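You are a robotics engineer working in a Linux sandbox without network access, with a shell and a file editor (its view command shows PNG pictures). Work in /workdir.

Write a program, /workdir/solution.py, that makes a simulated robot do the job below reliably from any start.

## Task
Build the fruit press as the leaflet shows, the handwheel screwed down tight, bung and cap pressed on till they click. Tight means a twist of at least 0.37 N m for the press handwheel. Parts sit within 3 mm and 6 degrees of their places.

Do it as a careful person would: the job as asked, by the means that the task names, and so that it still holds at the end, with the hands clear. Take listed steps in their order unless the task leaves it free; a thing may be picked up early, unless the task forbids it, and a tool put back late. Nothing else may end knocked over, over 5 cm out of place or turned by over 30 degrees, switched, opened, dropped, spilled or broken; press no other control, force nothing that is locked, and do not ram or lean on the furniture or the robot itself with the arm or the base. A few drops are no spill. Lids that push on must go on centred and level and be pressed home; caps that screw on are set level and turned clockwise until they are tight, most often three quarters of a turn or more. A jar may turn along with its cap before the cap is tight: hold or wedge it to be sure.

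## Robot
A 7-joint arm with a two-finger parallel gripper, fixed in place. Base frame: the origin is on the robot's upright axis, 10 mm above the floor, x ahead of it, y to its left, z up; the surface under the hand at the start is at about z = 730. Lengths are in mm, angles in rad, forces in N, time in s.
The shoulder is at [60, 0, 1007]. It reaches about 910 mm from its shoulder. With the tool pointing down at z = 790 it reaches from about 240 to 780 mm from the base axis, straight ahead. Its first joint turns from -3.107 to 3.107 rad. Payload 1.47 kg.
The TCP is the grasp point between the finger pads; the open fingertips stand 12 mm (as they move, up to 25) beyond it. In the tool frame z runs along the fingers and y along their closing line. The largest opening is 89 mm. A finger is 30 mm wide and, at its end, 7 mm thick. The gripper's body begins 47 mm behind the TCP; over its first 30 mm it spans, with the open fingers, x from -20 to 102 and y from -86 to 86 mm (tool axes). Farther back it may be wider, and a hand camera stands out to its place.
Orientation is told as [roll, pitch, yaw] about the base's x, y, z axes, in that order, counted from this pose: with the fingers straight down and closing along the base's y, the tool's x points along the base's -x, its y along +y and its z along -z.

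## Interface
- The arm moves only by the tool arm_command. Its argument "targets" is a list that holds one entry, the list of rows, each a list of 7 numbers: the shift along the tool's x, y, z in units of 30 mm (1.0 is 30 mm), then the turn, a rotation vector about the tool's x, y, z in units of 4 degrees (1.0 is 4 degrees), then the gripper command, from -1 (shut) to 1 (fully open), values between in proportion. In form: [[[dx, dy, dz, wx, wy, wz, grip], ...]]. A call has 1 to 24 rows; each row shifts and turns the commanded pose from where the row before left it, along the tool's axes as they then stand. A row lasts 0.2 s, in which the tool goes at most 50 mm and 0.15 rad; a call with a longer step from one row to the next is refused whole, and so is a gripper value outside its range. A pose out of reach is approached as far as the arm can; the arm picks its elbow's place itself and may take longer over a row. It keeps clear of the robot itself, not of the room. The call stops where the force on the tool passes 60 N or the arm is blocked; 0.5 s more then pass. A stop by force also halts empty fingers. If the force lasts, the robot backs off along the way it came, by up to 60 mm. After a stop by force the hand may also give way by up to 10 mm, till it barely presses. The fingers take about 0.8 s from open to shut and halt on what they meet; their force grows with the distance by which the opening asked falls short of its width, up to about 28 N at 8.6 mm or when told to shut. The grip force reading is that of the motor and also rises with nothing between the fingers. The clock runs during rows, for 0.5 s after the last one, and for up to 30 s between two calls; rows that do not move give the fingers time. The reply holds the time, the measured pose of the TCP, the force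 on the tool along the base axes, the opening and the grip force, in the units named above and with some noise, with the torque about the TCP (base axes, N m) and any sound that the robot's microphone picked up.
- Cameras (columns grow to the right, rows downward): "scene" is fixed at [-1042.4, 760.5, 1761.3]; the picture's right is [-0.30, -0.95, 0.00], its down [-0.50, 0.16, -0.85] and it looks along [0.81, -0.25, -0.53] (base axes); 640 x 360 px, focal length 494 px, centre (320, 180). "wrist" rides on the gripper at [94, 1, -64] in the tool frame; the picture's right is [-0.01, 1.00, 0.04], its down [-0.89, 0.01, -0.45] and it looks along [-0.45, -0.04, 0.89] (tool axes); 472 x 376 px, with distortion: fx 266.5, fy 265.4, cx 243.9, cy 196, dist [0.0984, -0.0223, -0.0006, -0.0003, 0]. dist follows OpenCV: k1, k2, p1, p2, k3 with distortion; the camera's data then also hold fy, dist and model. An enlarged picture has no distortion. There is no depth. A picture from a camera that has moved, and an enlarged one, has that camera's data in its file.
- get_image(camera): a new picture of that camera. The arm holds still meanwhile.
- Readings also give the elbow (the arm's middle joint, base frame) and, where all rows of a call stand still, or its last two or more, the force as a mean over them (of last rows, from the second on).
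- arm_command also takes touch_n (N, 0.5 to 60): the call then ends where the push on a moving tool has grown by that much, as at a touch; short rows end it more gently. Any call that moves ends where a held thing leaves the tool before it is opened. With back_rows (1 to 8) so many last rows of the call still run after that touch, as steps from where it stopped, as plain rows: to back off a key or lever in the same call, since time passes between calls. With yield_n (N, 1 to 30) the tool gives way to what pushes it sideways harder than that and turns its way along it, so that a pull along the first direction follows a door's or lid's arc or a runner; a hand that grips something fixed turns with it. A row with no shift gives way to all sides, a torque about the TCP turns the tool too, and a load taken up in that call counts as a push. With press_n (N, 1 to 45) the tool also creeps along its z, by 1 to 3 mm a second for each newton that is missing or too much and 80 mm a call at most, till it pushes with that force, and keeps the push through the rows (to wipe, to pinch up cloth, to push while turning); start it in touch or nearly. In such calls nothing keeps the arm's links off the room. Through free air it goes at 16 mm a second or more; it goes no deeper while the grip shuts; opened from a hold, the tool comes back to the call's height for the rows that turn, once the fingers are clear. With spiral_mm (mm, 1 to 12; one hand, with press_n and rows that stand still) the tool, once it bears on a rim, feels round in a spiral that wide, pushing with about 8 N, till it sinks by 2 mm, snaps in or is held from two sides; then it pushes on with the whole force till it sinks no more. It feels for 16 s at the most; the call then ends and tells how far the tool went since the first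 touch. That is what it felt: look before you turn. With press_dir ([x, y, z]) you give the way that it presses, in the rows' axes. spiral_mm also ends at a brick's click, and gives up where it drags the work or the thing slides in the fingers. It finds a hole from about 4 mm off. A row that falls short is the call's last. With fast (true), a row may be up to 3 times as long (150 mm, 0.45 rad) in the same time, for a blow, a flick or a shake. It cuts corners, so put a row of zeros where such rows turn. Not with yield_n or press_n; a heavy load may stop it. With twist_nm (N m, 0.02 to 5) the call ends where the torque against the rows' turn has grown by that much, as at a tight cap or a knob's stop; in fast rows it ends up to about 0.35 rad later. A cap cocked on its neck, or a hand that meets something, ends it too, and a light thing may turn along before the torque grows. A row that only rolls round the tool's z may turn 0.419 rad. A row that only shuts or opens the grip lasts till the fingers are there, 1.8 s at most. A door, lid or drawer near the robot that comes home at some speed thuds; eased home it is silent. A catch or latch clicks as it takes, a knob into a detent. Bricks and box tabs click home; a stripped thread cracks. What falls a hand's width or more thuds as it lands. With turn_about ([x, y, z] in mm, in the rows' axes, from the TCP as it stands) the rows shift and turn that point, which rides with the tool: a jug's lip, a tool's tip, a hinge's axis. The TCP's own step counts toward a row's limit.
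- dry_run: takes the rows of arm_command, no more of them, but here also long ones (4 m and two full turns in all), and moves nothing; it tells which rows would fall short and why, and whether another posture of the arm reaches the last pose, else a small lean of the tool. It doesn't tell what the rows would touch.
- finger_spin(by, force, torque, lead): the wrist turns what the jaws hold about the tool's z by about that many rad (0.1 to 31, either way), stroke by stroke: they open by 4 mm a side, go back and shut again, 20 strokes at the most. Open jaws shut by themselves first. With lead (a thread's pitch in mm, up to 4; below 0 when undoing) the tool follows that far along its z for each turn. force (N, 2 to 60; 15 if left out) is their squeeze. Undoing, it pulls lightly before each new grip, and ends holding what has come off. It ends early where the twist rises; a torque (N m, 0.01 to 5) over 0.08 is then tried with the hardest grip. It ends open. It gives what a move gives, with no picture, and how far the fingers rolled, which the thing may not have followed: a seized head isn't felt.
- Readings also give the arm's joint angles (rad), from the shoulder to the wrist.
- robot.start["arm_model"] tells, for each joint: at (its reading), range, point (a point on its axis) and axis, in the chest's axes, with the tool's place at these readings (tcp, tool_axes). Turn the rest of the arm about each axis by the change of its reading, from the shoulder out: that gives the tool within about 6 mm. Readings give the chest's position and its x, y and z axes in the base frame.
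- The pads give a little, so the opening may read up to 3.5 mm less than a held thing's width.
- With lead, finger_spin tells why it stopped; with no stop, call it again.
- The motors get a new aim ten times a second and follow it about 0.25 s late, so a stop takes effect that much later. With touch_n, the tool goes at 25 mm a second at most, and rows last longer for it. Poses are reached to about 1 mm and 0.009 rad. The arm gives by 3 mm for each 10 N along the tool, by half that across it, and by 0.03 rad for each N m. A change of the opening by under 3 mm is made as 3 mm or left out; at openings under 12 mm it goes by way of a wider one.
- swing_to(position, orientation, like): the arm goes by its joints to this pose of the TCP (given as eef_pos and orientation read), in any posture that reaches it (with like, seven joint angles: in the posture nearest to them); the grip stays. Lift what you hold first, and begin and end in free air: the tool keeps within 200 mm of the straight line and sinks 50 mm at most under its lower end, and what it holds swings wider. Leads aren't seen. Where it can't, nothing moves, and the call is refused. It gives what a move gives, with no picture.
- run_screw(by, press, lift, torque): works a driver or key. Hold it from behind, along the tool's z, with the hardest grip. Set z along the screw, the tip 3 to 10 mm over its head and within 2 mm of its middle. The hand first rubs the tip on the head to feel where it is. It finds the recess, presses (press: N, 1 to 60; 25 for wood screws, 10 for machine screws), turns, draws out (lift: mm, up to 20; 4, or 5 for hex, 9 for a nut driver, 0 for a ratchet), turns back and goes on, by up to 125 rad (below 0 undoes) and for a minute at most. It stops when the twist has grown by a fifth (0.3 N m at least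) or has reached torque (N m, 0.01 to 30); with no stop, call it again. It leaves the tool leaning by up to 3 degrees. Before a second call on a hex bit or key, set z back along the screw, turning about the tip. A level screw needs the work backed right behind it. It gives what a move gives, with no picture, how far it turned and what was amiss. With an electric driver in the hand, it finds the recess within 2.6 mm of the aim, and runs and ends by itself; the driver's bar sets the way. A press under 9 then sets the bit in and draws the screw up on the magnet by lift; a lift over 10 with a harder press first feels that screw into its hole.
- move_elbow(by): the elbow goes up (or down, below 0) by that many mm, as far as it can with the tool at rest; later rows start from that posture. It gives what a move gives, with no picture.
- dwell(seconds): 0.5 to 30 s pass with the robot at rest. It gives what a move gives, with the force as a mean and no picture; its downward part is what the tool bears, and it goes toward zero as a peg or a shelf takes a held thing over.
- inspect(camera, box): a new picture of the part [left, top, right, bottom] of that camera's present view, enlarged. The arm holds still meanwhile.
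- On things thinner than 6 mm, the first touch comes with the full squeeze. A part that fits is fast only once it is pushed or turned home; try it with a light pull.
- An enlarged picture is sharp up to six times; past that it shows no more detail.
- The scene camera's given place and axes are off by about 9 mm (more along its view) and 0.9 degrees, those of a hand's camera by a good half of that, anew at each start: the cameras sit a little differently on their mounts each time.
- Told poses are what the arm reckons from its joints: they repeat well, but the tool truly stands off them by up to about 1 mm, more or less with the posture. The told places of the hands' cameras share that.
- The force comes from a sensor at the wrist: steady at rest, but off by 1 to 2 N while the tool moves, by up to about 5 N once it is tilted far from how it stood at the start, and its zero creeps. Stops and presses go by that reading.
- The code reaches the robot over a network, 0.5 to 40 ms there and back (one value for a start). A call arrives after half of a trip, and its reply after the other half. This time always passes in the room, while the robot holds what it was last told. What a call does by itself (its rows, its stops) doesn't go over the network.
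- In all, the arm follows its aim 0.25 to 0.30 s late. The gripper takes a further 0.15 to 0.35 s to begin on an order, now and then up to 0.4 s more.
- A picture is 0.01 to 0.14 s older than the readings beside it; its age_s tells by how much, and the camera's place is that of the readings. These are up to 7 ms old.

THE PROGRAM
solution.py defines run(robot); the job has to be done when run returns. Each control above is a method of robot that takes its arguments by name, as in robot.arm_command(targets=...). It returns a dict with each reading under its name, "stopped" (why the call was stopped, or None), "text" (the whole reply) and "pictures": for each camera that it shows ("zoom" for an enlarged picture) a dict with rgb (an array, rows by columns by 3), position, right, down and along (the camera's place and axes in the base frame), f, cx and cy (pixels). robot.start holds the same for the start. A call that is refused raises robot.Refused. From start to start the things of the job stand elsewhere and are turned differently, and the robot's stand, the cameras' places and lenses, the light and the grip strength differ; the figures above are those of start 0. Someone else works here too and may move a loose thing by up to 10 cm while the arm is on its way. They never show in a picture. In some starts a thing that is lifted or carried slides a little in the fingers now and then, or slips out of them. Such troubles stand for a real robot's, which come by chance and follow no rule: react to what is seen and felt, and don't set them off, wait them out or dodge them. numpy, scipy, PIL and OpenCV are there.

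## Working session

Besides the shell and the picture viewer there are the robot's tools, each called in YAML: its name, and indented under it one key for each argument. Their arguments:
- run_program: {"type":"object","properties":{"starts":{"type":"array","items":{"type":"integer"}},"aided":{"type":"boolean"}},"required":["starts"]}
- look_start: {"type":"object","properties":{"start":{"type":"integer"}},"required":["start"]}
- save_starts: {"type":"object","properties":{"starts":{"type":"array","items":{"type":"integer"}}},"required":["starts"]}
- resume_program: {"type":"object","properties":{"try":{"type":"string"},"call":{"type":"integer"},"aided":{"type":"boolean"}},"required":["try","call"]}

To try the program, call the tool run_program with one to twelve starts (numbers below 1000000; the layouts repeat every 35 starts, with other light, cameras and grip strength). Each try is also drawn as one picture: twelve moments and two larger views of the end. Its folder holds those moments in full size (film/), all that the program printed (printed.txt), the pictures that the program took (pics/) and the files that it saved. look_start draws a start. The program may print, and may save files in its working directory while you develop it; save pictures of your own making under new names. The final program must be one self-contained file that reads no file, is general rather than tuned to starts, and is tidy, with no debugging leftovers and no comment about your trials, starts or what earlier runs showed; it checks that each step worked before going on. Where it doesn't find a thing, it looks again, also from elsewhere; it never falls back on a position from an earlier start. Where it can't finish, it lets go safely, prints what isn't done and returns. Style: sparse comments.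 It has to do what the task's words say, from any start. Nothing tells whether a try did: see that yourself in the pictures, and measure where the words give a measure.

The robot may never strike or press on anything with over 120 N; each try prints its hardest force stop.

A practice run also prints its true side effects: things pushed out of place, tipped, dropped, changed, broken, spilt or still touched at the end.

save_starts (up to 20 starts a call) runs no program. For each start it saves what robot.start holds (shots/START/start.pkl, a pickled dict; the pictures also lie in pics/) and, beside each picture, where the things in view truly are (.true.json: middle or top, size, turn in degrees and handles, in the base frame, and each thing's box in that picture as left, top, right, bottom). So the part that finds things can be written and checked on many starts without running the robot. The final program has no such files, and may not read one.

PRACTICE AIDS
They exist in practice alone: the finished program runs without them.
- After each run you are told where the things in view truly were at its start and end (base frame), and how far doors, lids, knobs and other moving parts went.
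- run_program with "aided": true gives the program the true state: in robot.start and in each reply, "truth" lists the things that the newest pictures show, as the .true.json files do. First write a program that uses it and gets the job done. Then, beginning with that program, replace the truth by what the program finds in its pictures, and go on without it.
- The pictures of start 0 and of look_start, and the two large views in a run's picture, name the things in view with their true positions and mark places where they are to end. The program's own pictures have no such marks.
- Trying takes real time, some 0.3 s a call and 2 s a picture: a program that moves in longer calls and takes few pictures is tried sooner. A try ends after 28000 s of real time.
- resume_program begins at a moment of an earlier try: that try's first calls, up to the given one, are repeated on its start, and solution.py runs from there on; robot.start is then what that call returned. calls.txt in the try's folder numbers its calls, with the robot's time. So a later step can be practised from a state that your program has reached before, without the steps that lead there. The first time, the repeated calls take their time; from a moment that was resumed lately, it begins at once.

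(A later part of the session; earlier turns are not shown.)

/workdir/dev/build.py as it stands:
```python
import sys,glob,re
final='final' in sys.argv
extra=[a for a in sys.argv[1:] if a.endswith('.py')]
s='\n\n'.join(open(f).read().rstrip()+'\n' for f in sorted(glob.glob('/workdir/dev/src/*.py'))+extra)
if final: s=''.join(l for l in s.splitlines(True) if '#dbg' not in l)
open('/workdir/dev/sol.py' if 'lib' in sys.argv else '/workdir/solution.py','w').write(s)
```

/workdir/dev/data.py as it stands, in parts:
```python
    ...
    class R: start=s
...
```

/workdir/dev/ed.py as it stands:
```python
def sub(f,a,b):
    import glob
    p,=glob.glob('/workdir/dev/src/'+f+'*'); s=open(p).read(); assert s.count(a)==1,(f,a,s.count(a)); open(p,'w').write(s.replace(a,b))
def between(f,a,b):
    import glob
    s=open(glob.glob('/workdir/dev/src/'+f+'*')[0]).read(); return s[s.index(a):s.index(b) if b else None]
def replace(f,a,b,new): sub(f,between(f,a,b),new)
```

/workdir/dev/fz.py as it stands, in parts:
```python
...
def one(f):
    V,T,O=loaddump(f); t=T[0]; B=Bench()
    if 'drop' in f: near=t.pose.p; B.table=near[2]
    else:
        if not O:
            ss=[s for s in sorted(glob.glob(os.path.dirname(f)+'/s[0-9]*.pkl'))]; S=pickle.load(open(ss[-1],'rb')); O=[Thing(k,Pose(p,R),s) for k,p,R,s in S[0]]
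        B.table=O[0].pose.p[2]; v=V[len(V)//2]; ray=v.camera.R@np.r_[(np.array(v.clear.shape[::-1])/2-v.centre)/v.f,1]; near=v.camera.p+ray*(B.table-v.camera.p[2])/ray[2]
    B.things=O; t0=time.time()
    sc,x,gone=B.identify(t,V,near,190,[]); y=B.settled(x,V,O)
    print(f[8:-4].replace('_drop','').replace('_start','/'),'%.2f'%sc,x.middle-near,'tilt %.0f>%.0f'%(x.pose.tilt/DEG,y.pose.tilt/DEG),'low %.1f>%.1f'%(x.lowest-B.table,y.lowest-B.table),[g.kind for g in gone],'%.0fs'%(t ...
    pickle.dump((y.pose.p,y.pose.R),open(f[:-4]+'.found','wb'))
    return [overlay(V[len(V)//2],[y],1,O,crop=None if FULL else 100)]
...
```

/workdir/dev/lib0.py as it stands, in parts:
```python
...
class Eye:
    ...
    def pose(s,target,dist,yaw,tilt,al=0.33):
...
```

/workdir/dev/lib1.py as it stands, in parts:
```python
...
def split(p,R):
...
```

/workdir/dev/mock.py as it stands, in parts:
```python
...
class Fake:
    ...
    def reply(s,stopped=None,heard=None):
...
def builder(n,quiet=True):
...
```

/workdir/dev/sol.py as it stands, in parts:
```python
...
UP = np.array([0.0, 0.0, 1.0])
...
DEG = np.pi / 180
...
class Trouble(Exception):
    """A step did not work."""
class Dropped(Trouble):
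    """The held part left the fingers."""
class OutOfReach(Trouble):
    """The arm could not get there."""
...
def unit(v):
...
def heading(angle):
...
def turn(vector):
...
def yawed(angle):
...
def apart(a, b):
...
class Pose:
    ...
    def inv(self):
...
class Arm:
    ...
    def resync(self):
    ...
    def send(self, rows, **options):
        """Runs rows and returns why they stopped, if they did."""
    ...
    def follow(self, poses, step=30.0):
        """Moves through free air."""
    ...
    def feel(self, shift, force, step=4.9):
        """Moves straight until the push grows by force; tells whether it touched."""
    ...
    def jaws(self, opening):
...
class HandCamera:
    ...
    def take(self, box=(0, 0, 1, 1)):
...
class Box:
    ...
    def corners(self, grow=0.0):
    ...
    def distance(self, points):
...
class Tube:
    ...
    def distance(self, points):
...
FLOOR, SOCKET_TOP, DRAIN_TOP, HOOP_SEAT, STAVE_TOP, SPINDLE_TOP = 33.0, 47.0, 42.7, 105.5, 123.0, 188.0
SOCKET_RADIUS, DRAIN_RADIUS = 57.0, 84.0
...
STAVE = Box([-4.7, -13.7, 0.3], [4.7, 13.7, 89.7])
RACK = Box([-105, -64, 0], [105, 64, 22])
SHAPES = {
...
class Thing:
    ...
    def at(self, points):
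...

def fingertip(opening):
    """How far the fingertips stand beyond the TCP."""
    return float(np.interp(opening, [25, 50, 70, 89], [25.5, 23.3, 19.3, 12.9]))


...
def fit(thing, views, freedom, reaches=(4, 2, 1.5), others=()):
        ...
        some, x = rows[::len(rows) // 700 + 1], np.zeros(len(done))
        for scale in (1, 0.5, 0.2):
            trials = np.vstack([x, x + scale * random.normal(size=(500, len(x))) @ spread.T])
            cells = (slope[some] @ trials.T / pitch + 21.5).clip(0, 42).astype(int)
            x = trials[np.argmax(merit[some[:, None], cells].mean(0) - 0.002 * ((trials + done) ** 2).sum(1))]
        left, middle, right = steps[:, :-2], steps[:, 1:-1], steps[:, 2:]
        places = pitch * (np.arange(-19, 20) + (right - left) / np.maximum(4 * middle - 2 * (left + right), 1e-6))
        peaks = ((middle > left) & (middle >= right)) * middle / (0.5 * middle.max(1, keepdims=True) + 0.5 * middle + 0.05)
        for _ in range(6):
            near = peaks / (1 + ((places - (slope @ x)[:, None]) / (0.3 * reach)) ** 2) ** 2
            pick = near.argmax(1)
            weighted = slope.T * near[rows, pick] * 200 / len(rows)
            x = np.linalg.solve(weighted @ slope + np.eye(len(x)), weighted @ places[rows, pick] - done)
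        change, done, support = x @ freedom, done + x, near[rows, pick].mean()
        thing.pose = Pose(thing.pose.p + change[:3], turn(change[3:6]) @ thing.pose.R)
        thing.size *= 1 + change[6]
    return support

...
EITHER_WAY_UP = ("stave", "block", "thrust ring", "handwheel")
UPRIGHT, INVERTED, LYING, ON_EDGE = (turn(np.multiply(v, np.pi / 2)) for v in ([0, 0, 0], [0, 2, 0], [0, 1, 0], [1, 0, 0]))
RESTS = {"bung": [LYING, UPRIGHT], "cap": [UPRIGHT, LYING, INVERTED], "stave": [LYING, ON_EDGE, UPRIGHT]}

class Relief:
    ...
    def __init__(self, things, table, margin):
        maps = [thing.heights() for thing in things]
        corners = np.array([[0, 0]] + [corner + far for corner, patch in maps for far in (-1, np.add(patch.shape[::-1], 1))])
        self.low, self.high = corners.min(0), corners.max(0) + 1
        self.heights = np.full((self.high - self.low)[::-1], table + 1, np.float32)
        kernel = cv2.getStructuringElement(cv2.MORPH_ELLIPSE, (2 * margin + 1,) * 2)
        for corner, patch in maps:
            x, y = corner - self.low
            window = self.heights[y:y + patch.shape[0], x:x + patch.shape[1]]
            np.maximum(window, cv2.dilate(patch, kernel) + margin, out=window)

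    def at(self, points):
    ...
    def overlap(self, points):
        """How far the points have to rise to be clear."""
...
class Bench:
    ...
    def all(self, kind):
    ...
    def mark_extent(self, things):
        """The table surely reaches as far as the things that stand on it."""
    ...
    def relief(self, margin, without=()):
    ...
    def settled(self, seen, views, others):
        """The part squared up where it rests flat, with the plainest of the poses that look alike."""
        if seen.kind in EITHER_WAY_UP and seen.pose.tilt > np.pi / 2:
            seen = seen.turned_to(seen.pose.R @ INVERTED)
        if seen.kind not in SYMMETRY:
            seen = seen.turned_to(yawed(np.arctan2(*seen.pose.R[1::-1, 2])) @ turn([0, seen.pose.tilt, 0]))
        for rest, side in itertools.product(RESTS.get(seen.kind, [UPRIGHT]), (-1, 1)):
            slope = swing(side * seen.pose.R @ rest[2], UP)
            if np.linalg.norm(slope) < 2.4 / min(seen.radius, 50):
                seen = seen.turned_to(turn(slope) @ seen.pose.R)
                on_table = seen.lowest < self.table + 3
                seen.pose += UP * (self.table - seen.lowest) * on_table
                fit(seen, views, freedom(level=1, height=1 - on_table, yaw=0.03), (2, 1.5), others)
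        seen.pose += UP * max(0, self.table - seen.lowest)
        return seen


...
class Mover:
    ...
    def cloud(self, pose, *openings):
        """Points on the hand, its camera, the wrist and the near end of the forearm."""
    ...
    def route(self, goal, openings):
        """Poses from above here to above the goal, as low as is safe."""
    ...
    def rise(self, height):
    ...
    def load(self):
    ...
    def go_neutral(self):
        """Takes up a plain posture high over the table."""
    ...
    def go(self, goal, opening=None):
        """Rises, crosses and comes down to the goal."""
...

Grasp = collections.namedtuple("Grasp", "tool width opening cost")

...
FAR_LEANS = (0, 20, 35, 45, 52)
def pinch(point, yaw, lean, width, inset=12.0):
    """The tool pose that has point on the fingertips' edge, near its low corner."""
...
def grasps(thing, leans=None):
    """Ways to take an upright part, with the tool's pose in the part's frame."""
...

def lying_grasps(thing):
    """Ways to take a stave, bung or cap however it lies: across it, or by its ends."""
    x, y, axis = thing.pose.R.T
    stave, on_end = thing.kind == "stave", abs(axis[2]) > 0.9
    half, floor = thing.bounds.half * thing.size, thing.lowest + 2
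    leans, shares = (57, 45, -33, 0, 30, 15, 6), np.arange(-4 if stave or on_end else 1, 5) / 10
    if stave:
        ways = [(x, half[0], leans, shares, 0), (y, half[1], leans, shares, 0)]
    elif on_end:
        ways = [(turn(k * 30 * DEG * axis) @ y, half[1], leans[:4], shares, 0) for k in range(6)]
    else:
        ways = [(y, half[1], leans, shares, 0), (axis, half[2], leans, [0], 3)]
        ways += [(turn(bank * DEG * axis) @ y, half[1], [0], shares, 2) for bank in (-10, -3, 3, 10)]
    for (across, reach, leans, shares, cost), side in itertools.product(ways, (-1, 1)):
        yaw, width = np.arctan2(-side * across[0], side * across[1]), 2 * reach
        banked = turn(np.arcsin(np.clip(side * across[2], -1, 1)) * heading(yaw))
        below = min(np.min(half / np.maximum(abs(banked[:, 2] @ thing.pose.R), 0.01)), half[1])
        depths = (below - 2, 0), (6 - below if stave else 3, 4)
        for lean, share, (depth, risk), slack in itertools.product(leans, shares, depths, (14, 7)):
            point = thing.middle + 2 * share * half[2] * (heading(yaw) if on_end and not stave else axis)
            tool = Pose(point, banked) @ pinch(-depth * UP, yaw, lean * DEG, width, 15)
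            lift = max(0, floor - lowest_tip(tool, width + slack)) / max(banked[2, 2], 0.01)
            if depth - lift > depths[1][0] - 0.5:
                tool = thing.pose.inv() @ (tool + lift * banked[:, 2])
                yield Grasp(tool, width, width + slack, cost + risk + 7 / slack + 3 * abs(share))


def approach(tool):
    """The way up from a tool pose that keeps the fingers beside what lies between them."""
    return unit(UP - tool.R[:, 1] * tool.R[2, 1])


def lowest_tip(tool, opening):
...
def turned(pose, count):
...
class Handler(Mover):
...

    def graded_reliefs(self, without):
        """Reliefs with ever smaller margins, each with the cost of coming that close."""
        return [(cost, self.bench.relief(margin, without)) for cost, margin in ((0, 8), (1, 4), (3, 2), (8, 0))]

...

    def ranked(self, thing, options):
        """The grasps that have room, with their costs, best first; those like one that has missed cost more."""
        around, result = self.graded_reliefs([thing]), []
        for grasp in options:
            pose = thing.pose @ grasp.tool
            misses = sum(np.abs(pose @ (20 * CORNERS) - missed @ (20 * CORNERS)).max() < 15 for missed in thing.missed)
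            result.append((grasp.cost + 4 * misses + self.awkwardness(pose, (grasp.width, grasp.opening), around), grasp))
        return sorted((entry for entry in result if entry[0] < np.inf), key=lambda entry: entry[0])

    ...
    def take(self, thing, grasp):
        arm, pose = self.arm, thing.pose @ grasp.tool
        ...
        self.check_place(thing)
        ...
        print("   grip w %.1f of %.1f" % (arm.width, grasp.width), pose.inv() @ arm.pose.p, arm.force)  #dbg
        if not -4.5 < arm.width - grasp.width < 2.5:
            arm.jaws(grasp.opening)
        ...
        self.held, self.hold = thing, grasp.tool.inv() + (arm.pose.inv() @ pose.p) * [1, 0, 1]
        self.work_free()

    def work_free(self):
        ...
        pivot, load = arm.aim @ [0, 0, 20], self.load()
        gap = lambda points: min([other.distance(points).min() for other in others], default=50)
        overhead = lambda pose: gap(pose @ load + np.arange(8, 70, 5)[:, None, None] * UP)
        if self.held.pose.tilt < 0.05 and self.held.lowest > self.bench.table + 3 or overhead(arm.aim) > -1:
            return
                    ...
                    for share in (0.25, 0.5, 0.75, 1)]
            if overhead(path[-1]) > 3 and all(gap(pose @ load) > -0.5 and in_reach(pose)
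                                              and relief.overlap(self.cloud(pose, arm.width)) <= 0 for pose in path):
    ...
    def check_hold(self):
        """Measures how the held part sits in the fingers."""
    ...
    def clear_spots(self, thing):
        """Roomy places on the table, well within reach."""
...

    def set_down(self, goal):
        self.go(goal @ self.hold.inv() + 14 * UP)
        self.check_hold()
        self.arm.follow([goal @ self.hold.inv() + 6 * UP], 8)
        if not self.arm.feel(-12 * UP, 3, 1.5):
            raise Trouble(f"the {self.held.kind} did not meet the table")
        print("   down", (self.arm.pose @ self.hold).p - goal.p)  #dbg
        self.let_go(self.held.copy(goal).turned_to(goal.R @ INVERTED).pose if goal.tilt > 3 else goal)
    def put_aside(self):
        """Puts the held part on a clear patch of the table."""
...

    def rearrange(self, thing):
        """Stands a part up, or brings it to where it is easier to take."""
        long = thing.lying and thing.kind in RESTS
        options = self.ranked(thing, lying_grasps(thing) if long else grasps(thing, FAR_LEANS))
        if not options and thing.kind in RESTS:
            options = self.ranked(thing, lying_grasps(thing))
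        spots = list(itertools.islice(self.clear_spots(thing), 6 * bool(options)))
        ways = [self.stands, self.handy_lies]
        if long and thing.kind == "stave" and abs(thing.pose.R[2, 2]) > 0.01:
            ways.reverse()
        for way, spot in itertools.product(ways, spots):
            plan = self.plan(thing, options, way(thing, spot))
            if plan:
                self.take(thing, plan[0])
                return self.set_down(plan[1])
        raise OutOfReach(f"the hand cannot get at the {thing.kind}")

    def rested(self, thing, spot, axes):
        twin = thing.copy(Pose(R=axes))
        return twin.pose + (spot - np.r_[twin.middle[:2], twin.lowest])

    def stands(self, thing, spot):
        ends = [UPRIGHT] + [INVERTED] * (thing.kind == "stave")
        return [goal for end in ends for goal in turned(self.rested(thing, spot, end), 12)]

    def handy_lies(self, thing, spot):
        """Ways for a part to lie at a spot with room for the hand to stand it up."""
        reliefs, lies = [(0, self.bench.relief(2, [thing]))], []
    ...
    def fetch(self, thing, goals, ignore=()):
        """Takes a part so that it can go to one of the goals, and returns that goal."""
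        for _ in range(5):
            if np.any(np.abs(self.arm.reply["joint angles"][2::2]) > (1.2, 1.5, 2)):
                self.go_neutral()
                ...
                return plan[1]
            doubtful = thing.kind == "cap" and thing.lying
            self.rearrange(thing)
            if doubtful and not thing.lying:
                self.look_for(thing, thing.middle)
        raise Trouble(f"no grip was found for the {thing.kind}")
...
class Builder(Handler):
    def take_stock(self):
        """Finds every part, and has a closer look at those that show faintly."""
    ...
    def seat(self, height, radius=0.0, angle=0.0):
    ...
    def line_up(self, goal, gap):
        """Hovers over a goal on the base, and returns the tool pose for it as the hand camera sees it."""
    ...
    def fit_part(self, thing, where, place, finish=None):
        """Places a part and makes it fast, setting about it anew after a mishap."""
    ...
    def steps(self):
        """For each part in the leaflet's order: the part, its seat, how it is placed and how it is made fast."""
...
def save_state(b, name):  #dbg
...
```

View /tmp/z.png

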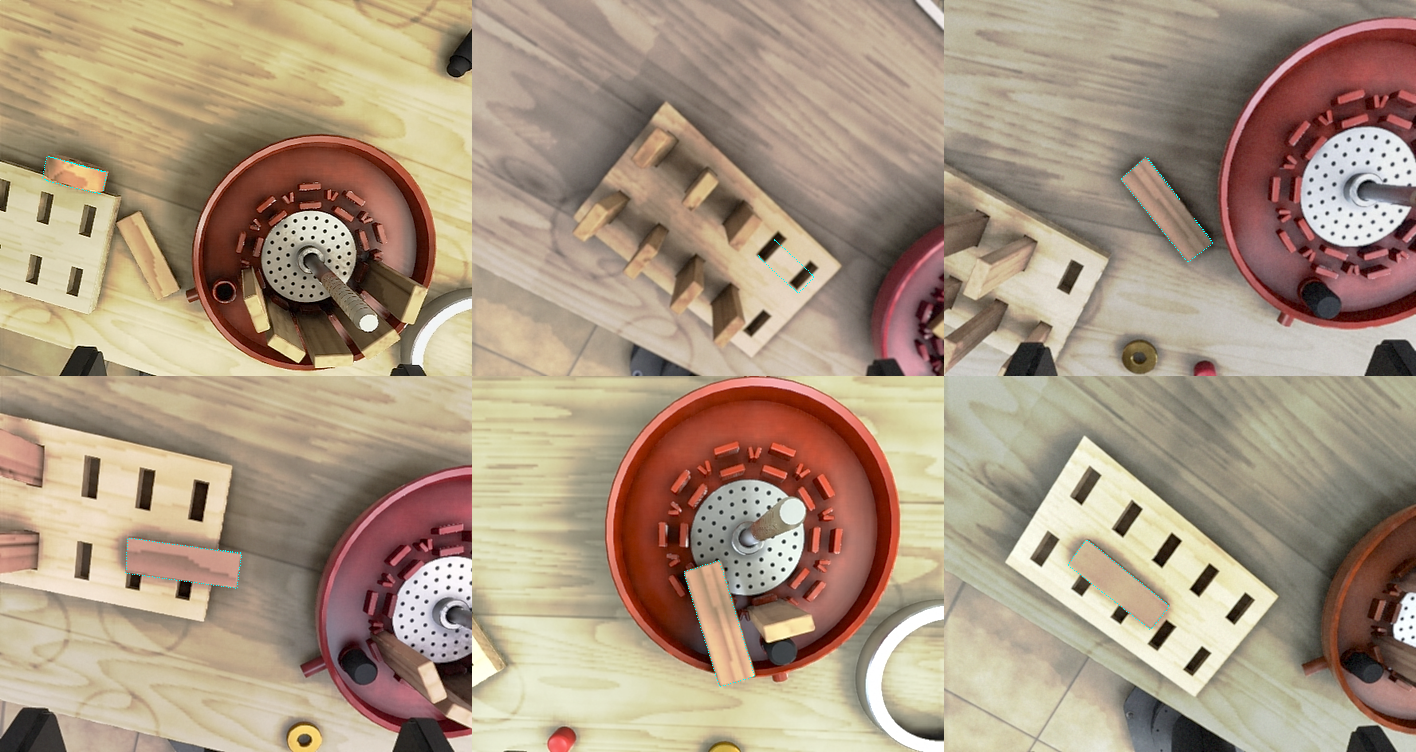

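```bash
cd /workdir/dev; python3 - <<'E'
from ed import *
sub('d_','[105, 64, 22]','[105, 64, 20]')
sub('f_','"stave": [LYING, ON_EDGE, UPRIGHT]}','"stave": [LYING, ON_EDGE, UPRIGHT],\n         "block": [UPRIGHT, LYING], "thrust ring": [UPRIGHT, LYING]}')
replace('h_','def lying_grasps','def approach','''def lying_grasps(thing):
    """Ways to take a stave or a plain round part however it lies: across it, or by its ends."""
    x, y, axis = thing.pose.R.T
    stave, on_end = thing.kind == "stave", abs(axis[2]) > 0.9
    half, floor = thing.bounds.half * thing.size, thing.lowest + 2
    core = np.arange(0, 2 * half[2], 0.5)[:, None] * UP
    leans = (57, 45, -33, 0, 30, 15, 6)
    shifts = np.arange(-4 if thing.kind in EITHER_WAY_UP or on_end else 1, 5) / 5 * max(half[2], 14)
    if stave:
        ways = [(x, half[0], leans, shifts, 0), (y, half[1], leans, shifts, 0)]
    elif on_end:
        ways = [(turn(k * 30 * DEG * axis) @ y, half[1], leans[:4], shifts, 0) for k in range(6)]
    else:
        ways = [(y, half[1], leans, shifts, 0), (axis, half[2], leans, [0], 3)]
        ways += [(turn(bank * DEG * axis) @ y, half[1], [0], shifts, 2) for bank in (-10, -3, 3, 10)]
    for (across, reach, leans, shifts, cost), side in itertools.product(ways, (-1, 1)):
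        yaw, width = np.arctan2(-side * across[0], side * across[1]), 2 * reach
        banked = turn(np.arcsin(np.clip(side * across[2], -0.99, 0.99)) * heading(yaw))
        below = min(np.min(half / np.maximum(abs(banked[:, 2] @ thing.pose.R), 0.01)), half[1])
        for lean, shift, depth, slack in itertools.product(leans, shifts, (below - 2, below / 3), (14, 7)):
            point = thing.middle + shift * (heading(yaw) if on_end and not stave else axis)
            tool = Pose(point, banked) @ pinch(-depth * UP, yaw, lean * DEG, width, 15)
            tool += banked[:, 2] * max(0, floor - lowest_tip(tool, width + slack)) / banked[2, 2]
            tool = thing.pose.inv() @ tool
            aside, _, ahead = (tool.inv() @ core).T
            covered = 0.5 * np.sum((abs(aside) < 15) & (abs(ahead - fingertip(width) + 20) < 20))
            if covered > 4:
                yield Grasp(tool, width, width + slack, cost + 25 / covered + 7 / slack + abs(shift) / 15)


''')
sub('h_','[INVERTED] * (thing.kind == "stave")','[INVERTED] * (thing.kind in EITHER_WAY_UP)')
E
cat > m2.py <<'E'
import sys; sys.path.insert(0,'/workdir/dev')
from mock import *
def one(f):
  n=int(f.split('start')[1].split('/')[0]); b,r=builder(0); B=b.bench; t0=time.time()
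  V,T,O=pickle.load(open(f[:-6]+'.pkl','rb')); S=sorted(glob.glob(os.path.dirname(f)+'/s[0-9]*.pkl'))
  if not O: O=pickle.load(open(S[-1],'rb'))[0]
  O=[Thing(k,Pose(p,R),s) for k,p,R,s in O]; t=Thing(T[0][0],Pose(*pickle.load(open(f,'rb'))),T[0][3])
  B.things=O+[t]; B.base=O[0]; B.size=t.size; B.table=O[0].pose.p[2]; B.mark_extent(O); b.look_for=lambda *a:None
  wf=[]; sol.print=lambda *a,**k: wf.append(a[1]) if 'work_free' in str(a[0]) else None
  try:
    if t.kind=='stave': b.fetch(t,turned(b.seat(FLOOR,SOCKET_RADIUS,-.63),2),[B.base,*B.all('stave')])
    else: b.fetch(t,turned(b.seat(SPINDLE_TOP),24))
    e=''
  except Trouble as x: e='FAIL '+str(x)
  print(f[8:-6].replace('_drop','').replace('_start','/'),len(r.takes),['%.0f/%.1f'%(g.width,g.cost) for k,g in r.takes[:-1]],*wf,e,'%.0fs'%(time.time()-t0),flush=True)
import multiprocessing as mp
cv2.setNumThreads(1)
with mp.Pool(2) as p: p.map(one,[f for p in sys.argv[1:] for f in sorted(glob.glob('../runs/%s*.found'%p))],1)
E
OMP_NUM_THREADS=1 timeout 550 python3 fz.py 050*/*drop_stave 050*/*drop_cap 050*/*drop_press 050*21/*drop_hand > /dev/null;  OMP_NUM_THREADS=1 timeout 450 python3 m2.py '0*/d'
```

```text
048/9/d031_look_stave 2 ['27/5.9']  2s
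049/33/d028_look_stave 2 ['26/6.9']  3s
048/1/d018_look_stave 2 ['28/7.1'] [-60.7   2.4  12.4 -37. ]  8s
050/10/d020_stave 3 ['26/3.8', '26/5.6']  4s
050/11/d027_pressingplate 2 ['33/0.5']  2s
050/11/d021_stave 3 ['26/3.5', '26/5.5']  5s
050/12/d024_stave 2 ['26/6.1']  2s
050/12/d028_pressingplate 2 ['33/1.5']  2s
050/14/d017_stave 2 ['26/7.1']  2s
050/12/d026_block 3 ['49/3.5', '49/2.6'] [ 8.6 13.6 13.2 -2.7]  9s
050/18/d020_stave 3 ['26/2.7', '26/6.1'] [-2.9  6.9  5.8 -3.5]  5s
050/19/d017_stave 3 ['28/5.3', '28/4.7'] [-14.   17.1   7.3  -3.8]  6s
050/19/d023_cap 5 ['21/6.1', '20/4.7', '20/4.7', '20/4.7'] FAIL no grip was found for the cap 12s
050/20/d008_stave 0 [] FAIL the hand cannot get at the stave 1s
050/18/d022_cap 5 ['20/6.6', '19/4.8', '19/4.8', '19/4.8'] FAIL no grip was found for the cap 36s
050/21/d013_stave 3 ['26/3.0', '26/5.6']  5s
050/21/d015_cap 0 [] FAIL the hand cannot get at the cap 2s
050/21/d017_block 0 [] FAIL the hand cannot get at the block 3s
050/21/d019_handwheel 2 ['47/1.5']  1s
050/22/d011_stave 3 ['9/1.3', '9/4.5']  5s
050/22/d015_cap 0 [] FAIL the hand cannot get at the cap 2s
051/0/d017_look_stave 3 ['28/5.7', '28/4.3']  4s
051/11/d049_look_stave 0 [] FAIL the hand cannot get at the stave 2s
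050/20/d014_cap 3 ['20/6.6', '20/5.2']  42s
```

```bash
cd /workdir/dev; python3 - <<'E'
from ed import *
sub('h_','''    else:
        ways = [(y, half[1], leans, shifts, 0), (axis''','''    else:
        y = unit(np.cross(UP, axis))
        ways = [(y, half[1], leans, shifts, 0), (axis''')
sub('f_','''        seen.pose += UP * max(0, self.table - seen.lowest)
''','''        seen.pose += UP * max(0, self.table - seen.lowest)
        seen.pose += UP * next((lift for lift in np.arange(0, 5, 0.5) if gap(others, seen.at(seen.frame) + lift * UP) > -0.5), 0)
''')
sub('d_','''def fingertip(''','''def gap(things, points):
    return min((thing.distance(points).min() for thing in things), default=np.inf)


def fingertip(''')
sub('h_','''        gap = lambda points: min([other.distance(points).min() for other in others], default=50)
''','')
sub('h_','gap(pose @ load + np','gap(others, pose @ load + np')
sub('h_','gap(pose @ load) >','gap(others, pose @ load) >')
sub('h_','def approach(','''def rough_grasps(thing, count=2500):
    """Any pinches that would hold, for a part that no square grip gets at; it may turn in these."""
    random = np.random.default_rng(0)
    body = thing.at(thing.bounds.middle + thing.bounds.half * random.uniform(-1, 1, (3000, 3)))
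    body = body[thing.distance(body) < 0]
    edges = np.vstack([solid.edges(UP, 1.0)[:, :3] for solid in thing.solids])
    body = np.vstack([body, thing.at(edges)])
    for point, (yaw, lean, bank) in zip(random.choice(body, 8 * count), random.uniform([0, -0.6, -0.7], [6.3, 1, 0.7], (8 * count, 3))):
        tool = Pose(point, turn(bank * heading(yaw))) @ pinch(0 * UP, yaw, lean, 25, 15)
        x, y, z = (tool.inv() @ body).T
        inside = np.minimum(15 - abs(x), fingertip(25) - z)
        touched, passed = np.flatnonzero((inside > 1.5) & (z > -10)), inside > -2
        if len(touched) < 20 or np.ptp(y[passed]) > min(np.ptp(y[touched]) + 1, 70):
            continue
        low, high = y[touched].min(), y[touched].max()
        a, b = (np.c_[x, z][touched[abs(y[touched] - end) < 0.7]].mean(0) for end in (low, high))
        skew = np.linalg.norm(a - b) / (high - low)
        if skew < 0.7 and count:
            count -= 1
            tool = tool @ Pose([0, (low + high) / 2, fingertip(25) - fingertip(high - low)])
            yield Grasp(thing.pose.inv() @ tool, high - low, high - low + 5, 6 * skew, 9)


def approach(''')
sub('h_','"tool width opening cost")','"tool width opening cost doubt", defaults=[2.5])')
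sub('h_','if not -4.5 < arm.width - grasp.width < 2.5:','if abs(arm.width + 1 - grasp.width) > grasp.doubt + 1 or arm.width < 4:')
E
cat > m3.py <<'E'
from mock import *
for f in [g for p in sys.argv[1:] for g in sorted(glob.glob('../runs/%s*.found'%p))]:
  b,r=builder(0); B=b.bench; t0=time.time()
  V,T,O=pickle.load(open(f[:-6]+'.pkl','rb'))
  O=[Thing(k,Pose(p,R),s) for k,p,R,s in O]; t=Thing(T[0][0],Pose(*pickle.load(open(f,'rb'))),T[0][3])
  B.things=O+[t]; B.base=O[0]; B.size=t.size; B.table=O[0].pose.p[2]; B.mark_extent(O)
  print(f,t.pose.R[2]*10,apart(t.middle,O[0].pose.p)/t.size,'gap %.1f'%gap(O,t.at(t.frame)))
  rel=B.relief(0,[t]); G=list(lying_grasps(t)); print(' square',len(G),np.sort([rel.overlap(b.cloud(t.pose@g.tool,g.width,g.opening)) for g in G])[:4])
  G=list(rough_grasps(t)); t1=time.time(); R=b.ranked(t,G); print(' rough',len(G),len(R),[('%.1f %.1f w%.0f'%(c,g.cost,g.width),(t.pose@g.tool).R[2]) for c,g in R[:3]],'%.0f %.0f'%(t1-t0,time.time()-t1))
E
OMP_NUM_THREADS=1 python3 m3.py 050*20/d008 050*21/d015 050*22/d015
```

```text
../runs/050_start20/d008_drop_stave.found [-7.3 -6.8  0.2] 75.29524767093028 gap 1.8
 square 26 [17.9 17.9 19.7 19.7]
 rough 278 0 [] 3 0
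../runs/050_start21/d015_drop_cap.found [-10.   0.   0.] 191.0507541118149 gap 2.5
 square 376 [2.5 2.9 3.3 3.4]
 rough 2500 137 [('0.7 0.2 w25', array([-0.2, -0.1, -1. ])), ('0.9 0.6 w25', array([-0.3,  0. , -0.9])), ('1.3 0.7 w25', array([-0.2, -0.1, -1. ]))] 3 4
../runs/050_start22/d015_drop_cap.found [-10.   0.   0.] 83.52455953394922 gap 2.5
 square 382 [0.3 0.7 0.7 1.5]
 rough 2500 6 [('9.1 0.4 w21', array([-0.4, -0.1, -0.9])), ('9.2 0.4 w21', array([ 0.5, -0. , -0.9])), ('9.3 0.7 w21', array([-0.5,  0. , -0.8]))] 3 4
```

```bash
cd /workdir/dev; python3 - <<'E'
from ed import *
replace('h_','def rough_grasps','def approach(','''def rough_grasps(thing, count=8000):
    """Any pinches that would hold, for a part that no square grip gets at; it may turn in these."""
    random = np.random.default_rng(0)
    body = thing.at(thing.bounds.middle + thing.bounds.half * random.uniform(-1, 1, (3000, 3)))
    body = np.vstack([body[thing.distance(body) < 0]] + [thing.at(solid.edges(UP, 1.0)[:, :3]) for solid in thing.solids])
    angles = random.uniform([0, -0.6, -0.7], [2 * np.pi, 1, 0.7], (count, 3))
    if thing.kind == "stave" and thing.lying:
        angles[:, 0] = np.arctan2(*thing.pose.R[1::-1, 2]) + np.pi * np.arange(count)
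    for point, (yaw, lean, bank) in zip(random.choice(body, count), angles):
        tool = Pose(point, turn(bank * heading(yaw))) @ pinch(0 * UP, yaw, lean, 25, 15)
        x, y, z = (tool.inv() @ body).T
        inside = np.minimum(15 - abs(x), fingertip(25) - z)
        touched = np.flatnonzero((inside > 1.5) & (z > -10))
        if len(touched) < 20 or np.ptp(y[inside > -2]) > min(np.ptp(y[touched]) + 1, 70):
            continue
        low, high = y[touched].min(), y[touched].max()
        a, b = (np.c_[x, z][touched[abs(y[touched] - end) < 0.7]].mean(0) for end in (low, high))
        skew = np.linalg.norm(a - b) / (high - low)
        if skew < 0.7:
            tool = tool @ Pose([0, (low + high) / 2, fingertip(25) - fingertip(high - low)])
            yield Grasp(thing.pose.inv() @ tool, high - low, high - low + 5, 6 * skew, 25)


''')
E
OMP_NUM_THREADS=1 python3 m3.py 050*20/d008 050*22/d015
```

```text
../runs/050_start20/d008_drop_stave.found [-7.3 -6.8  0.2] 75.29524767093028 gap 1.8
 square 26 [17.9 17.9 19.7 19.7]
 rough 1479 0 [] 2 2
../runs/050_start22/d015_drop_cap.found [-10.   0.   0.] 83.52455953394922 gap 2.5
 square 382 [0.3 0.7 0.7 1.5]
 rough 2854 7 [('8.8 0.2 w20', array([-0.4,  0.1, -0.9])), ('9.7 1.0 w20', array([-0.4,  0.1, -0.9])), ('10.2 1.2 w26', array([-0.3,  0.1, -0.9]))] 2 5
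```

```bash
cd /workdir/dev; cat >> m3.py <<'E'
  Y=yawed(np.arctan2(*(t.middle-O[0].pose.p)[1::-1])); loc=lambda p:(p-O[0].pose.p)@Y/t.size
  print(loc(t.at(t.bounds.corners()))[::2].tolist() and loc(t.at(t.bounds.corners())).round().astype(int).tolist(), t.size)
  L=[]
  for g in G:
    c=b.cloud(t.pose@g.tool,g.width,g.opening); o=rel.at(c)-c[:,2]; L.append((o.max(),g.width,(t.pose@g.tool).R[2],loc(c[o.argmax()]),(t.pose@g.tool).inv()@c[o.argmax()],gap(O[:1],c)))
  for l in sorted(L,key=lambda l:l[0])[:4]+sorted(L,key=lambda l:-l[5])[:4]: print('%.1f w%.0f'%l[:2],*l[2:5],'%.1f'%l[5])
E
OMP_NUM_THREADS=1 python3 m3.py 050*20/d008
```

```text
../runs/050_start20/d008_drop_stave.found [-7.3 -6.8  0.2] 75.29524767093028 gap 1.8
 square 26 [17.9 17.9 19.7 19.7]
 rough 1479 0 [] 2 2
[[69, 45, 60], [68, -44, 62], [89, 45, 42], [88, -45, 43], [62, 45, 53], [62, -45, 55], [82, 44, 35], [82, -45, 36]] 0.9469585079558751
0.6 w9 [ 0.1  0.6 -0.8] [ 55.9 -22.6  46.3] [  3.8 -14.   25.5] -0.6
0.7 w10 [ 0.6  0.6 -0.5] [   5.  -103.7   50.7] [-21. -50. -46.] -0.7
0.8 w9 [ 0.6 -0.6 -0.5] [  2.4 104.   50.7] [-21.  50. -46.] -0.8
1.1 w9 [ 0.6 -0.6 -0.5] [  3.5 106.3  50.3] [-21.  50. -46.] -0.4
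34.6 w9 [-0.3  0.5 -0.8] [-11.4  58.8  86.2] [ -0. -47. -40.] 1.4
38.9 w9 [ 0.5 -0.4 -0.7] [-5.  54.7 81.6] [-21.  50. -46.] 1.3
16.9 w9 [ 0.1  0.6 -0.8] [ -2.4   6.2 168.6] [ 53.2   7.3 -95.1] 0.6
53.0 w9 [-0.4  0.6 -0.7] [-5.7 57.7 66.7] [ 17. -47. -40.] 0.5
```

```bash
cd /workdir/dev; python3 - <<'E'
from ed import *
sub('f_','(2 * margin + 1,) * 2)','(2 * abs(margin) + 1,) * 2)\n        grow = cv2.dilate if margin > 0 else cv2.erode')
sub('f_','cv2.dilate(patch, kernel) + margin','grow(patch, kernel) + margin')
sub('h_','''    def graded_reliefs(self, without):
        """Reliefs with ever smaller margins, each with the cost of coming that close."""
        return [(cost, self.bench.relief(margin, without)) for cost, margin in ((0, 8), (1, 4), (3, 2), (8, 0))]''','''    def graded_reliefs(self, without, least=0):
        """Reliefs with ever smaller margins, each with the cost of coming that close."""
        grades = (0, 8), (1, 4), (3, 2), (8, 0), (14, -1)
        return [(cost, self.bench.relief(margin, without)) for cost, margin in grades if margin >= least]''')
sub('h_','def ranked(self, thing, options):','def ranked(self, thing, options, margin=0):')
sub('h_','self.graded_reliefs([thing]), []','self.graded_reliefs([thing], margin), []')
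replace('h_','    def set_down(','        print("   down"','''    def set_down(self, goal):
        self.go(goal @ self.hold.inv() + 22 * UP)
        self.check_hold()
        self.arm.follow([goal @ self.hold.inv() + 18 * UP], 8)
        if not self.arm.feel(-36 * UP, 3, 1.5):
            raise Trouble(f"the {self.held.kind} did not meet the table")
''')
replace('h_','    def rearrange(','    def rested','''    def rearrange(self, thing):
        """Stands a part up, or brings it to where it is easier to take; tells whether the outcome is certain."""
        if not thing.lying or thing.kind not in RESTS:
            if self.move(thing, self.ranked(thing, grasps(thing, FAR_LEANS)), [self.stands]):
                return True
        if thing.kind in RESTS:
            ways = [self.stands, self.handy_lies]
            askew = thing.kind == "stave" and abs(thing.pose.R[2, 2]) > 0.01
            if self.move(thing, self.ranked(thing, lying_grasps(thing)), ways[::-1] if askew else ways):
                return thing.kind == "bung"
        ways = [self.handy_lies] if thing.kind in RESTS else [self.stands, self.tipped_stands]
        if not self.move(thing, self.ranked(thing, rough_grasps(thing), -1)[:400], ways + [self.present_lies]):
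            raise OutOfReach(f"the hand cannot get at the {thing.kind}")
        return False

    def move(self, thing, options, ways):
        """Brings a part to a clear spot in the first of the ways that can be done."""
        spots = itertools.islice(self.clear_spots(thing), 6 * bool(options))
        for way, spot in itertools.product(ways, spots):
            plan = self.plan(thing, options, way(thing, spot))
            if plan:
                self.take(thing, plan[0])
                self.set_down(plan[1])
                return True
        return False

''')
sub('h_','''    def handy_lies(''','''    def tipped_stands(self, thing, spot):
        """Ways for a squat part to touch down on its rim, from which it settles upright."""
        return [goal for place in turned(Pose(), 8) for goal in turned(self.rested(thing, spot, place.R @ turn([0, 0.9, 0])), 12)]

    def present_lies(self, thing, spot):
        return [self.rested(thing, spot, place.R @ thing.pose.R) for place in turned(Pose(), 12)]

    def handy_lies(''')
sub('h_','''            doubtful = thing.kind == "cap" and thing.lying
            self.rearrange(thing)
            if doubtful and not thing.lying:
''','''            if not self.rearrange(thing):
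''')
sub('h_','''        for _ in range(5):
            if np.any''','''        for _ in range(6):
            if np.any''')
E
rm ../runs/050_start21/d017*.found; OMP_NUM_THREADS=1 timeout 100 python3 fz.py 051*11/d049 > /dev/null; OMP_NUM_THREADS=1 timeout 450 python3 m2.py '050*/d*cap' '050*20/d008' '051*11/d'
```

```text
050/19/d023_cap 4 ['21/6.1', '21/1.9', '21/4.4']  10s
050/18/d022_cap 3 ['20/6.6', '20/4.9']  27s
050/21/d015_cap 3 ['20/0.3', '20/5.2']  9s
050/22/d015_cap 3 ['20/0.2', '21/4.6']  10s
050/20/d014_cap 3 ['20/6.6', '20/5.2']  38s
051/11/d049_look_stave 2 ['26/5.5']  2s
050/20/d008_stave 4 ['25/3.2', '9/3.2', '9/1.6']  14s
```

```bash
cd /workdir/dev; OMP_NUM_THREADS=1 timeout 570 python3 m.py
```

```text
0 615 bungx3 p1.9 | 1 614 bungx3 p1.8 handwheelx2 | 2 608 bungx3 p2.8 handwheelx2 | 3 640 bungx3 p2.7 hoopx2 handwheelx2 | 4 573 bungx2 p2.8 | 5 618 bungx2 p2.9 | 8 570 bungx2 p2.8 | 7 630 bungx3 p2.8 capx2 | 11 613 bungx2 p4.4 capx2 | 10 609 bungx3 p2.7 | 13 633 bungx2 p2.8 | 12 624 bungx3 p2.8 handwheelx2 | 15 616 bungx2 p2.8 | 14 605 bungx3 p2.8 | 17 632 bungx2 p1.8 | 18 608 bungx2 p2.8 | 20 632 bungx2 p2.8 | 19 633 bungx3 p1.8 | 22 613 bungx2 p2.8 | 21 637 bungx3 p2.8 | 23 602 bungx3 p2.8 | 25 625 bungx2 p2.8 | 26 598 bungx2 p2.8 | 27 638 bungx3 p2.8 capx2 | 28 610 bungx3 p2.8 handwheelx2 | 30 615 bungx3 p1.8 | 31 621 bungx3 p2.8 | 32 600 bungx2 p2.8 | 33 635 bungx3 p5.7 handwheelx2 | 
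```

```bash
cd /workdir/dev; cat > e18.py <<'E'


def run(robot):
    b = Builder(robot); arm = b.arm
    b.take_stock(); B = b.bench
    rnd = np.random.default_rng(int(abs(B.base.pose.p[0]) * 1000))
    S = list(b.steps()); line_up = b.line_up; todo = [0]
    def lu(goal, gap):
        if not todo[0]: return line_up(goal, gap)
        todo[0] = 0
        poses = b.route(goal @ b.hold.inv() + gap * UP, [arm.width])
        b.rise(poses[0].p[2] - arm.aim.p[2])
        rows = arm.rows(poses[1:], 34, 0.14)
        n = int(rnd.uniform(0.05, 1 if b.held.kind == "stave" else 0.8) * len(rows)) + 1
        rows = rows[:n]; arm.grip = min(1, (arm.width + 12) / 44.5 - 1)
        for r in rows[-3:]: r[6] = arm.grip
        print("DROP", b.held.kind, n)
        arm.send(rows); arm.resync()
        raise Dropped("practice drop")
    b.line_up = lu
    def aside(thing, seat):
        top = b.seat(SPINDLE_TOP); goal = b.fetch(thing, turned(top, 24))
        if todo[0]: lu(goal, 14)
        b.put_aside()
    k = rnd.integers(0, 4)
    plan = [(S[0], 1)] * int(rnd.random() < .5) + [(S[1], rnd.random() < .3)] + [(s, i >= k) for i, s in enumerate(S[2:5 + k])]
    plan += [((*S[i][:2], aside), 1) for i in rnd.permutation([12, 13, 13, 14, 16, 17])[:1]] + [(S[18], 1)]
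    for i, (s, d) in enumerate(plan):
        todo[0] = d; print(s[0].kind.split()[-1], arm.reply["t"]); save_state(b, "s%02d.pkl" % i)
        try:
            b.fit_part(*s)
            if d: print("RECOVERED", s[0].kind)
        except Trouble as t:
            print("FAILED", s[0].kind, t)
            if b.held: arm.jaws(60); b.held = None
            b.go_neutral()
    print(" " * 2900)
E
python3 build.py e18.py
```

```text
(no output)
```

run_program:
  starts: [19,20,21,22]

```text
start 19: the program ran to its end; ended at 1203 s after 899 calls; force stops 0; side effects: the hand isn't clear of press cap; picture: runs/052_start19/film.png
truly, at the start (base frame, mm): oak stave middle [157.0, 507.0, 789.0], turned -132.0 degrees; oak stave middle [189.0, 478.0, 789.0], turned -132.0 degrees; oak stave middle [221.0, 450.0, 789.0], turned -132.0 degrees; oak stave middle [253.0, 421.0, 789.0], turned -132.0 degrees; oak stave middle [285.0, 393.0, 789.0], turned -128.0 degrees; oak stave middle [200.0, 555.0, 789.0], turned -132.0 degrees; oak stave middle [232.0, 527.0, 789.0], turned -132.0 degrees; oak stave middle [264.0, 498.0, 789.0], turned -132.0 degrees; oak stave middle [296.0, 470.0, 789.0], turned -132.0 degrees; oak stave middle [328.0, 442.0, 789.0], turned -132.0 degrees; basket hoop middle [501.0, 16.0, 748.0], turned 16.0 degrees; drain grid middle [846.0, 168.0, 745.0], turned -45.0 degrees; pressing plate middle [692.0, 139.0, 768.0], turned -136.0 degrees; pressing block middle [658.0, -71.0, 747.0], turned -77.0 degrees; pressing block middle [609.0, -132.0, 747.0], turned -90.0 degrees; thrust ring middle [526.0, 189.0, 741.0], turned 142.0 degrees
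truly, at the end (base frame, mm): oak stave middle [157.0, 507.0, 789.0], turned -132.0 degrees; oak stave middle [189.0, 478.0, 789.0], turned -132.0 degrees; oak stave middle [523.0, 329.0, 818.0], turned -91.0 degrees; oak stave middle [482.0, 275.0, 818.0], turned 17.0 degrees; oak stave middle [417.0, 297.0, 818.0], turned -55.0 degrees; oak stave middle [200.0, 555.0, 789.0], turned -132.0 degrees; oak stave middle [232.0, 527.0, 789.0], turned -132.0 degrees; oak stave middle [511.0, 295.0, 818.0], turned 53.0 degrees; oak stave middle [446.0, 275.0, 818.0], turned 161.0 degrees; oak stave middle [407.0, 331.0, 818.0], turned -91.0 degrees; basket hoop middle [501.0, 16.0, 748.0], turned 16.0 degrees; drain grid middle [464.0, 330.0, 780.0], turned -121.0 degrees; pressing plate middle [692.0, 139.0, 768.0], turned -136.0 degrees; pressing block middle [658.0, -71.0, 747.0], turned -77.0 degrees; pressing block middle [609.0, -132.0, 747.0], turned -90.0 degrees; thrust ring middle [526.0, 189.0, 741.0], turned 142.0 degrees

start 20: the program ran to its end; ended at 1258 s after 896 calls; force stops 0; side effects: the hand isn't clear of press cap; picture: runs/052_start20/film.png
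truly, at the start (base frame, mm): oak stave middle [146.0, 725.0, 797.0], turned -150.0 degrees; oak stave middle [166.0, 690.0, 797.0], turned -150.0 degrees; oak stave middle [186.0, 656.0, 797.0], turned -150.0 degrees; oak stave middle [206.0, 622.0, 797.0], turned -150.0 degrees; oak stave middle [226.0, 587.0, 797.0], turned -150.0 degrees; oak stave middle [198.0, 755.0, 797.0], turned -150.0 degrees; oak stave middle [218.0, 721.0, 797.0], turned -150.0 degrees; oak stave middle [238.0, 687.0, 797.0], turned -150.0 degrees; oak stave middle [258.0, 652.0, 797.0], turned -150.0 degrees; oak stave middle [278.0, 618.0, 797.0], turned -150.0 degrees; basket hoop middle [433.0, 154.0, 758.0], turned 22.0 degrees; drain grid middle [535.0, 11.0, 756.0], turned -13.0 degrees; pressing plate middle [596.0, 294.0, 777.0], turned -8.0 degrees; pressing block middle [597.0, -77.0, 758.0], turned -61.0 degrees; pressing block middle [769.0, 362.0, 758.0], turned -123.0 degrees; thrust ring middle [466.0, 292.0, 752.0], turned 55.0 degrees
truly, at the end (base frame, mm):

start 21: the program ran to its end; ended at 1726 s after 1278 calls; force stops 0; side effects: the hand isn't clear of press cap; picture: runs/052_start21/film.png
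truly, at the start (base frame, mm): oak stave middle [378.0, 468.0, 787.0], turned -178.0 degrees; oak stave middle [379.0, 428.0, 787.0], turned -178.0 degrees; oak stave middle [380.0, 389.0, 787.0], turned -178.0 degrees; oak stave middle [381.0, 349.0, 787.0], turned -178.0 degrees; oak stave middle [383.0, 309.0, 787.0], turned -178.0 degrees; oak stave middle [438.0, 469.0, 787.0], turned -178.0 degrees; oak stave middle [439.0, 430.0, 787.0], turned -178.0 degrees; oak stave middle [441.0, 390.0, 787.0], turned 5.0 degrees; oak stave middle [442.0, 351.0, 787.0], turned -178.0 degrees; oak stave middle [443.0, 311.0, 787.0], turned 3.0 degrees; basket hoop middle [493.0, -123.0, 748.0], turned -92.0 degrees; drain grid middle [698.0, -236.0, 746.0], turned -100.0 degrees; pressing plate middle [631.0, -49.0, 767.0], turned 2.0 degrees; pressing block middle [374.0, 583.0, 748.0], turned -130.0 degrees; pressing block middle [817.0, 67.0, 748.0], turned -140.0 degrees; thrust ring middle [413.0, 71.0, 742.0], turned -47.0 degrees
truly, at the end (base frame, mm): oak stave middle [378.0, 468.0, 787.0], turned -178.0 degrees; oak stave middle [379.0, 428.0, 787.0], turned -178.0 degrees; oak stave middle [577.0, 175.0, 813.0], turned 103.0 degrees; oak stave middle [551.0, 118.0, 813.0], turned 30.0 degrees; oak stave middle [488.0, 124.0, 813.0], turned 138.0 degrees; oak stave middle [438.0, 469.0, 787.0], turned -178.0 degrees; oak stave middle [439.0, 430.0, 787.0], turned -178.0 degrees; oak stave middle [573.0, 142.0, 813.0], turned 66.0 degrees; oak stave middle [519.0, 111.0, 813.0], turned 174.0 degrees; oak stave middle [472.0, 152.0, 813.0], turned 102.0 degrees; basket hoop middle [493.0, -123.0, 748.0], turned -92.0 degrees; drain grid middle [525.0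, 164.0, 778.0], turned -37.0 degrees; pressing plate middle [631.0, -49.0, 767.0], turned 2.0 degrees; pressing block middle [374.0, 583.0, 748.0], turned -130.0 degrees; thrust ring middle [413.0, 71.0, 742.0], turned -47.0 degrees; press handwheel middle [563.0, -265.0, 747.0], turned 150.0 degrees

start 22: the program ran to its end; ended at 1190 s after 886 calls; force stops 0; side effects: none; picture: runs/052_start22/film.png
truly, at the start (base frame, mm): oak stave middle [492.0, 551.0, 794.0], turned 165.0 degrees; oak stave middle [481.0, 511.0, 794.0], turned 165.0 degrees; oak stave middle [470.0, 470.0, 794.0], turned 165.0 degrees; oak stave middle [459.0, 430.0, 794.0], turned 165.0 degrees; oak stave middle [448.0, 389.0, 794.0], turned 165.0 degrees; oak stave middle [553.0, 535.0, 794.0], turned 165.0 degrees; oak stave middle [542.0, 494.0, 794.0], turned 165.0 degrees; oak stave middle [532.0, 454.0, 794.0], turned 165.0 degrees; oak stave middle [521.0, 413.0, 794.0], turned 165.0 degrees; oak stave middle [510.0, 373.0, 794.0], turned 165.0 degrees; basket hoop middle [524.0, -138.0, 754.0], turned -66.0 degrees; drain grid middle [721.0, -209.0, 751.0], turned 56.0 degrees; pressing plate middle [652.0, -66.0, 773.0], turned -107.0 degrees; pressing block middle [508.0, -364.0, 753.0], turned -108.0 degrees; pressing block middle [630.0, 420.0, 753.0], turned -35.0 degrees; thrust ring middle [487.0, 315.0, 747.0], turned -106.0 degrees
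truly, at the end (base frame, mm): oak stave middle [492.0, 551.0, 794.0], turned 165.0 degrees; oak stave middle [481.0, 511.0, 794.0], turned 165.0 degrees; oak stave middle [470.0, 470.0, 794.0], turned 165.0 degrees; oak stave middle [621.0, 105.0, 823.0], turned -140.0 degrees; oak stave middle [588.0, 92.0, 822.0], turned -176.0 degrees; oak stave middle [553.0, 535.0, 794.0], turned 165.0 degrees; oak stave middle [542.0, 494.0, 794.0], turned 165.0 degrees; oak stave middle [532.0, 454.0, 794.0], turned 165.0 degrees; oak stave middle [554.0, 100.0, 822.0], turned 148.0 degrees; oak stave middle [532.0, 126.0, 822.0], turned 112.0 degrees; basket hoop middle [524.0, -138.0, 754.0], turned -66.0 degrees; drain grid middle [584.0, 149.0, 785.0], turned -29.0 degrees; pressing plate middle [700.0, -221.0, 773.0], turned 109.0 degrees; pressing block middle [508.0, -364.0, 753.0], turned -108.0 degrees; pressing block middle [630.0, 420.0, 753.0], turned -35.0 degrees; thrust ring middle [487.0, 315.0, 747.0], turned -106.0 degrees
```

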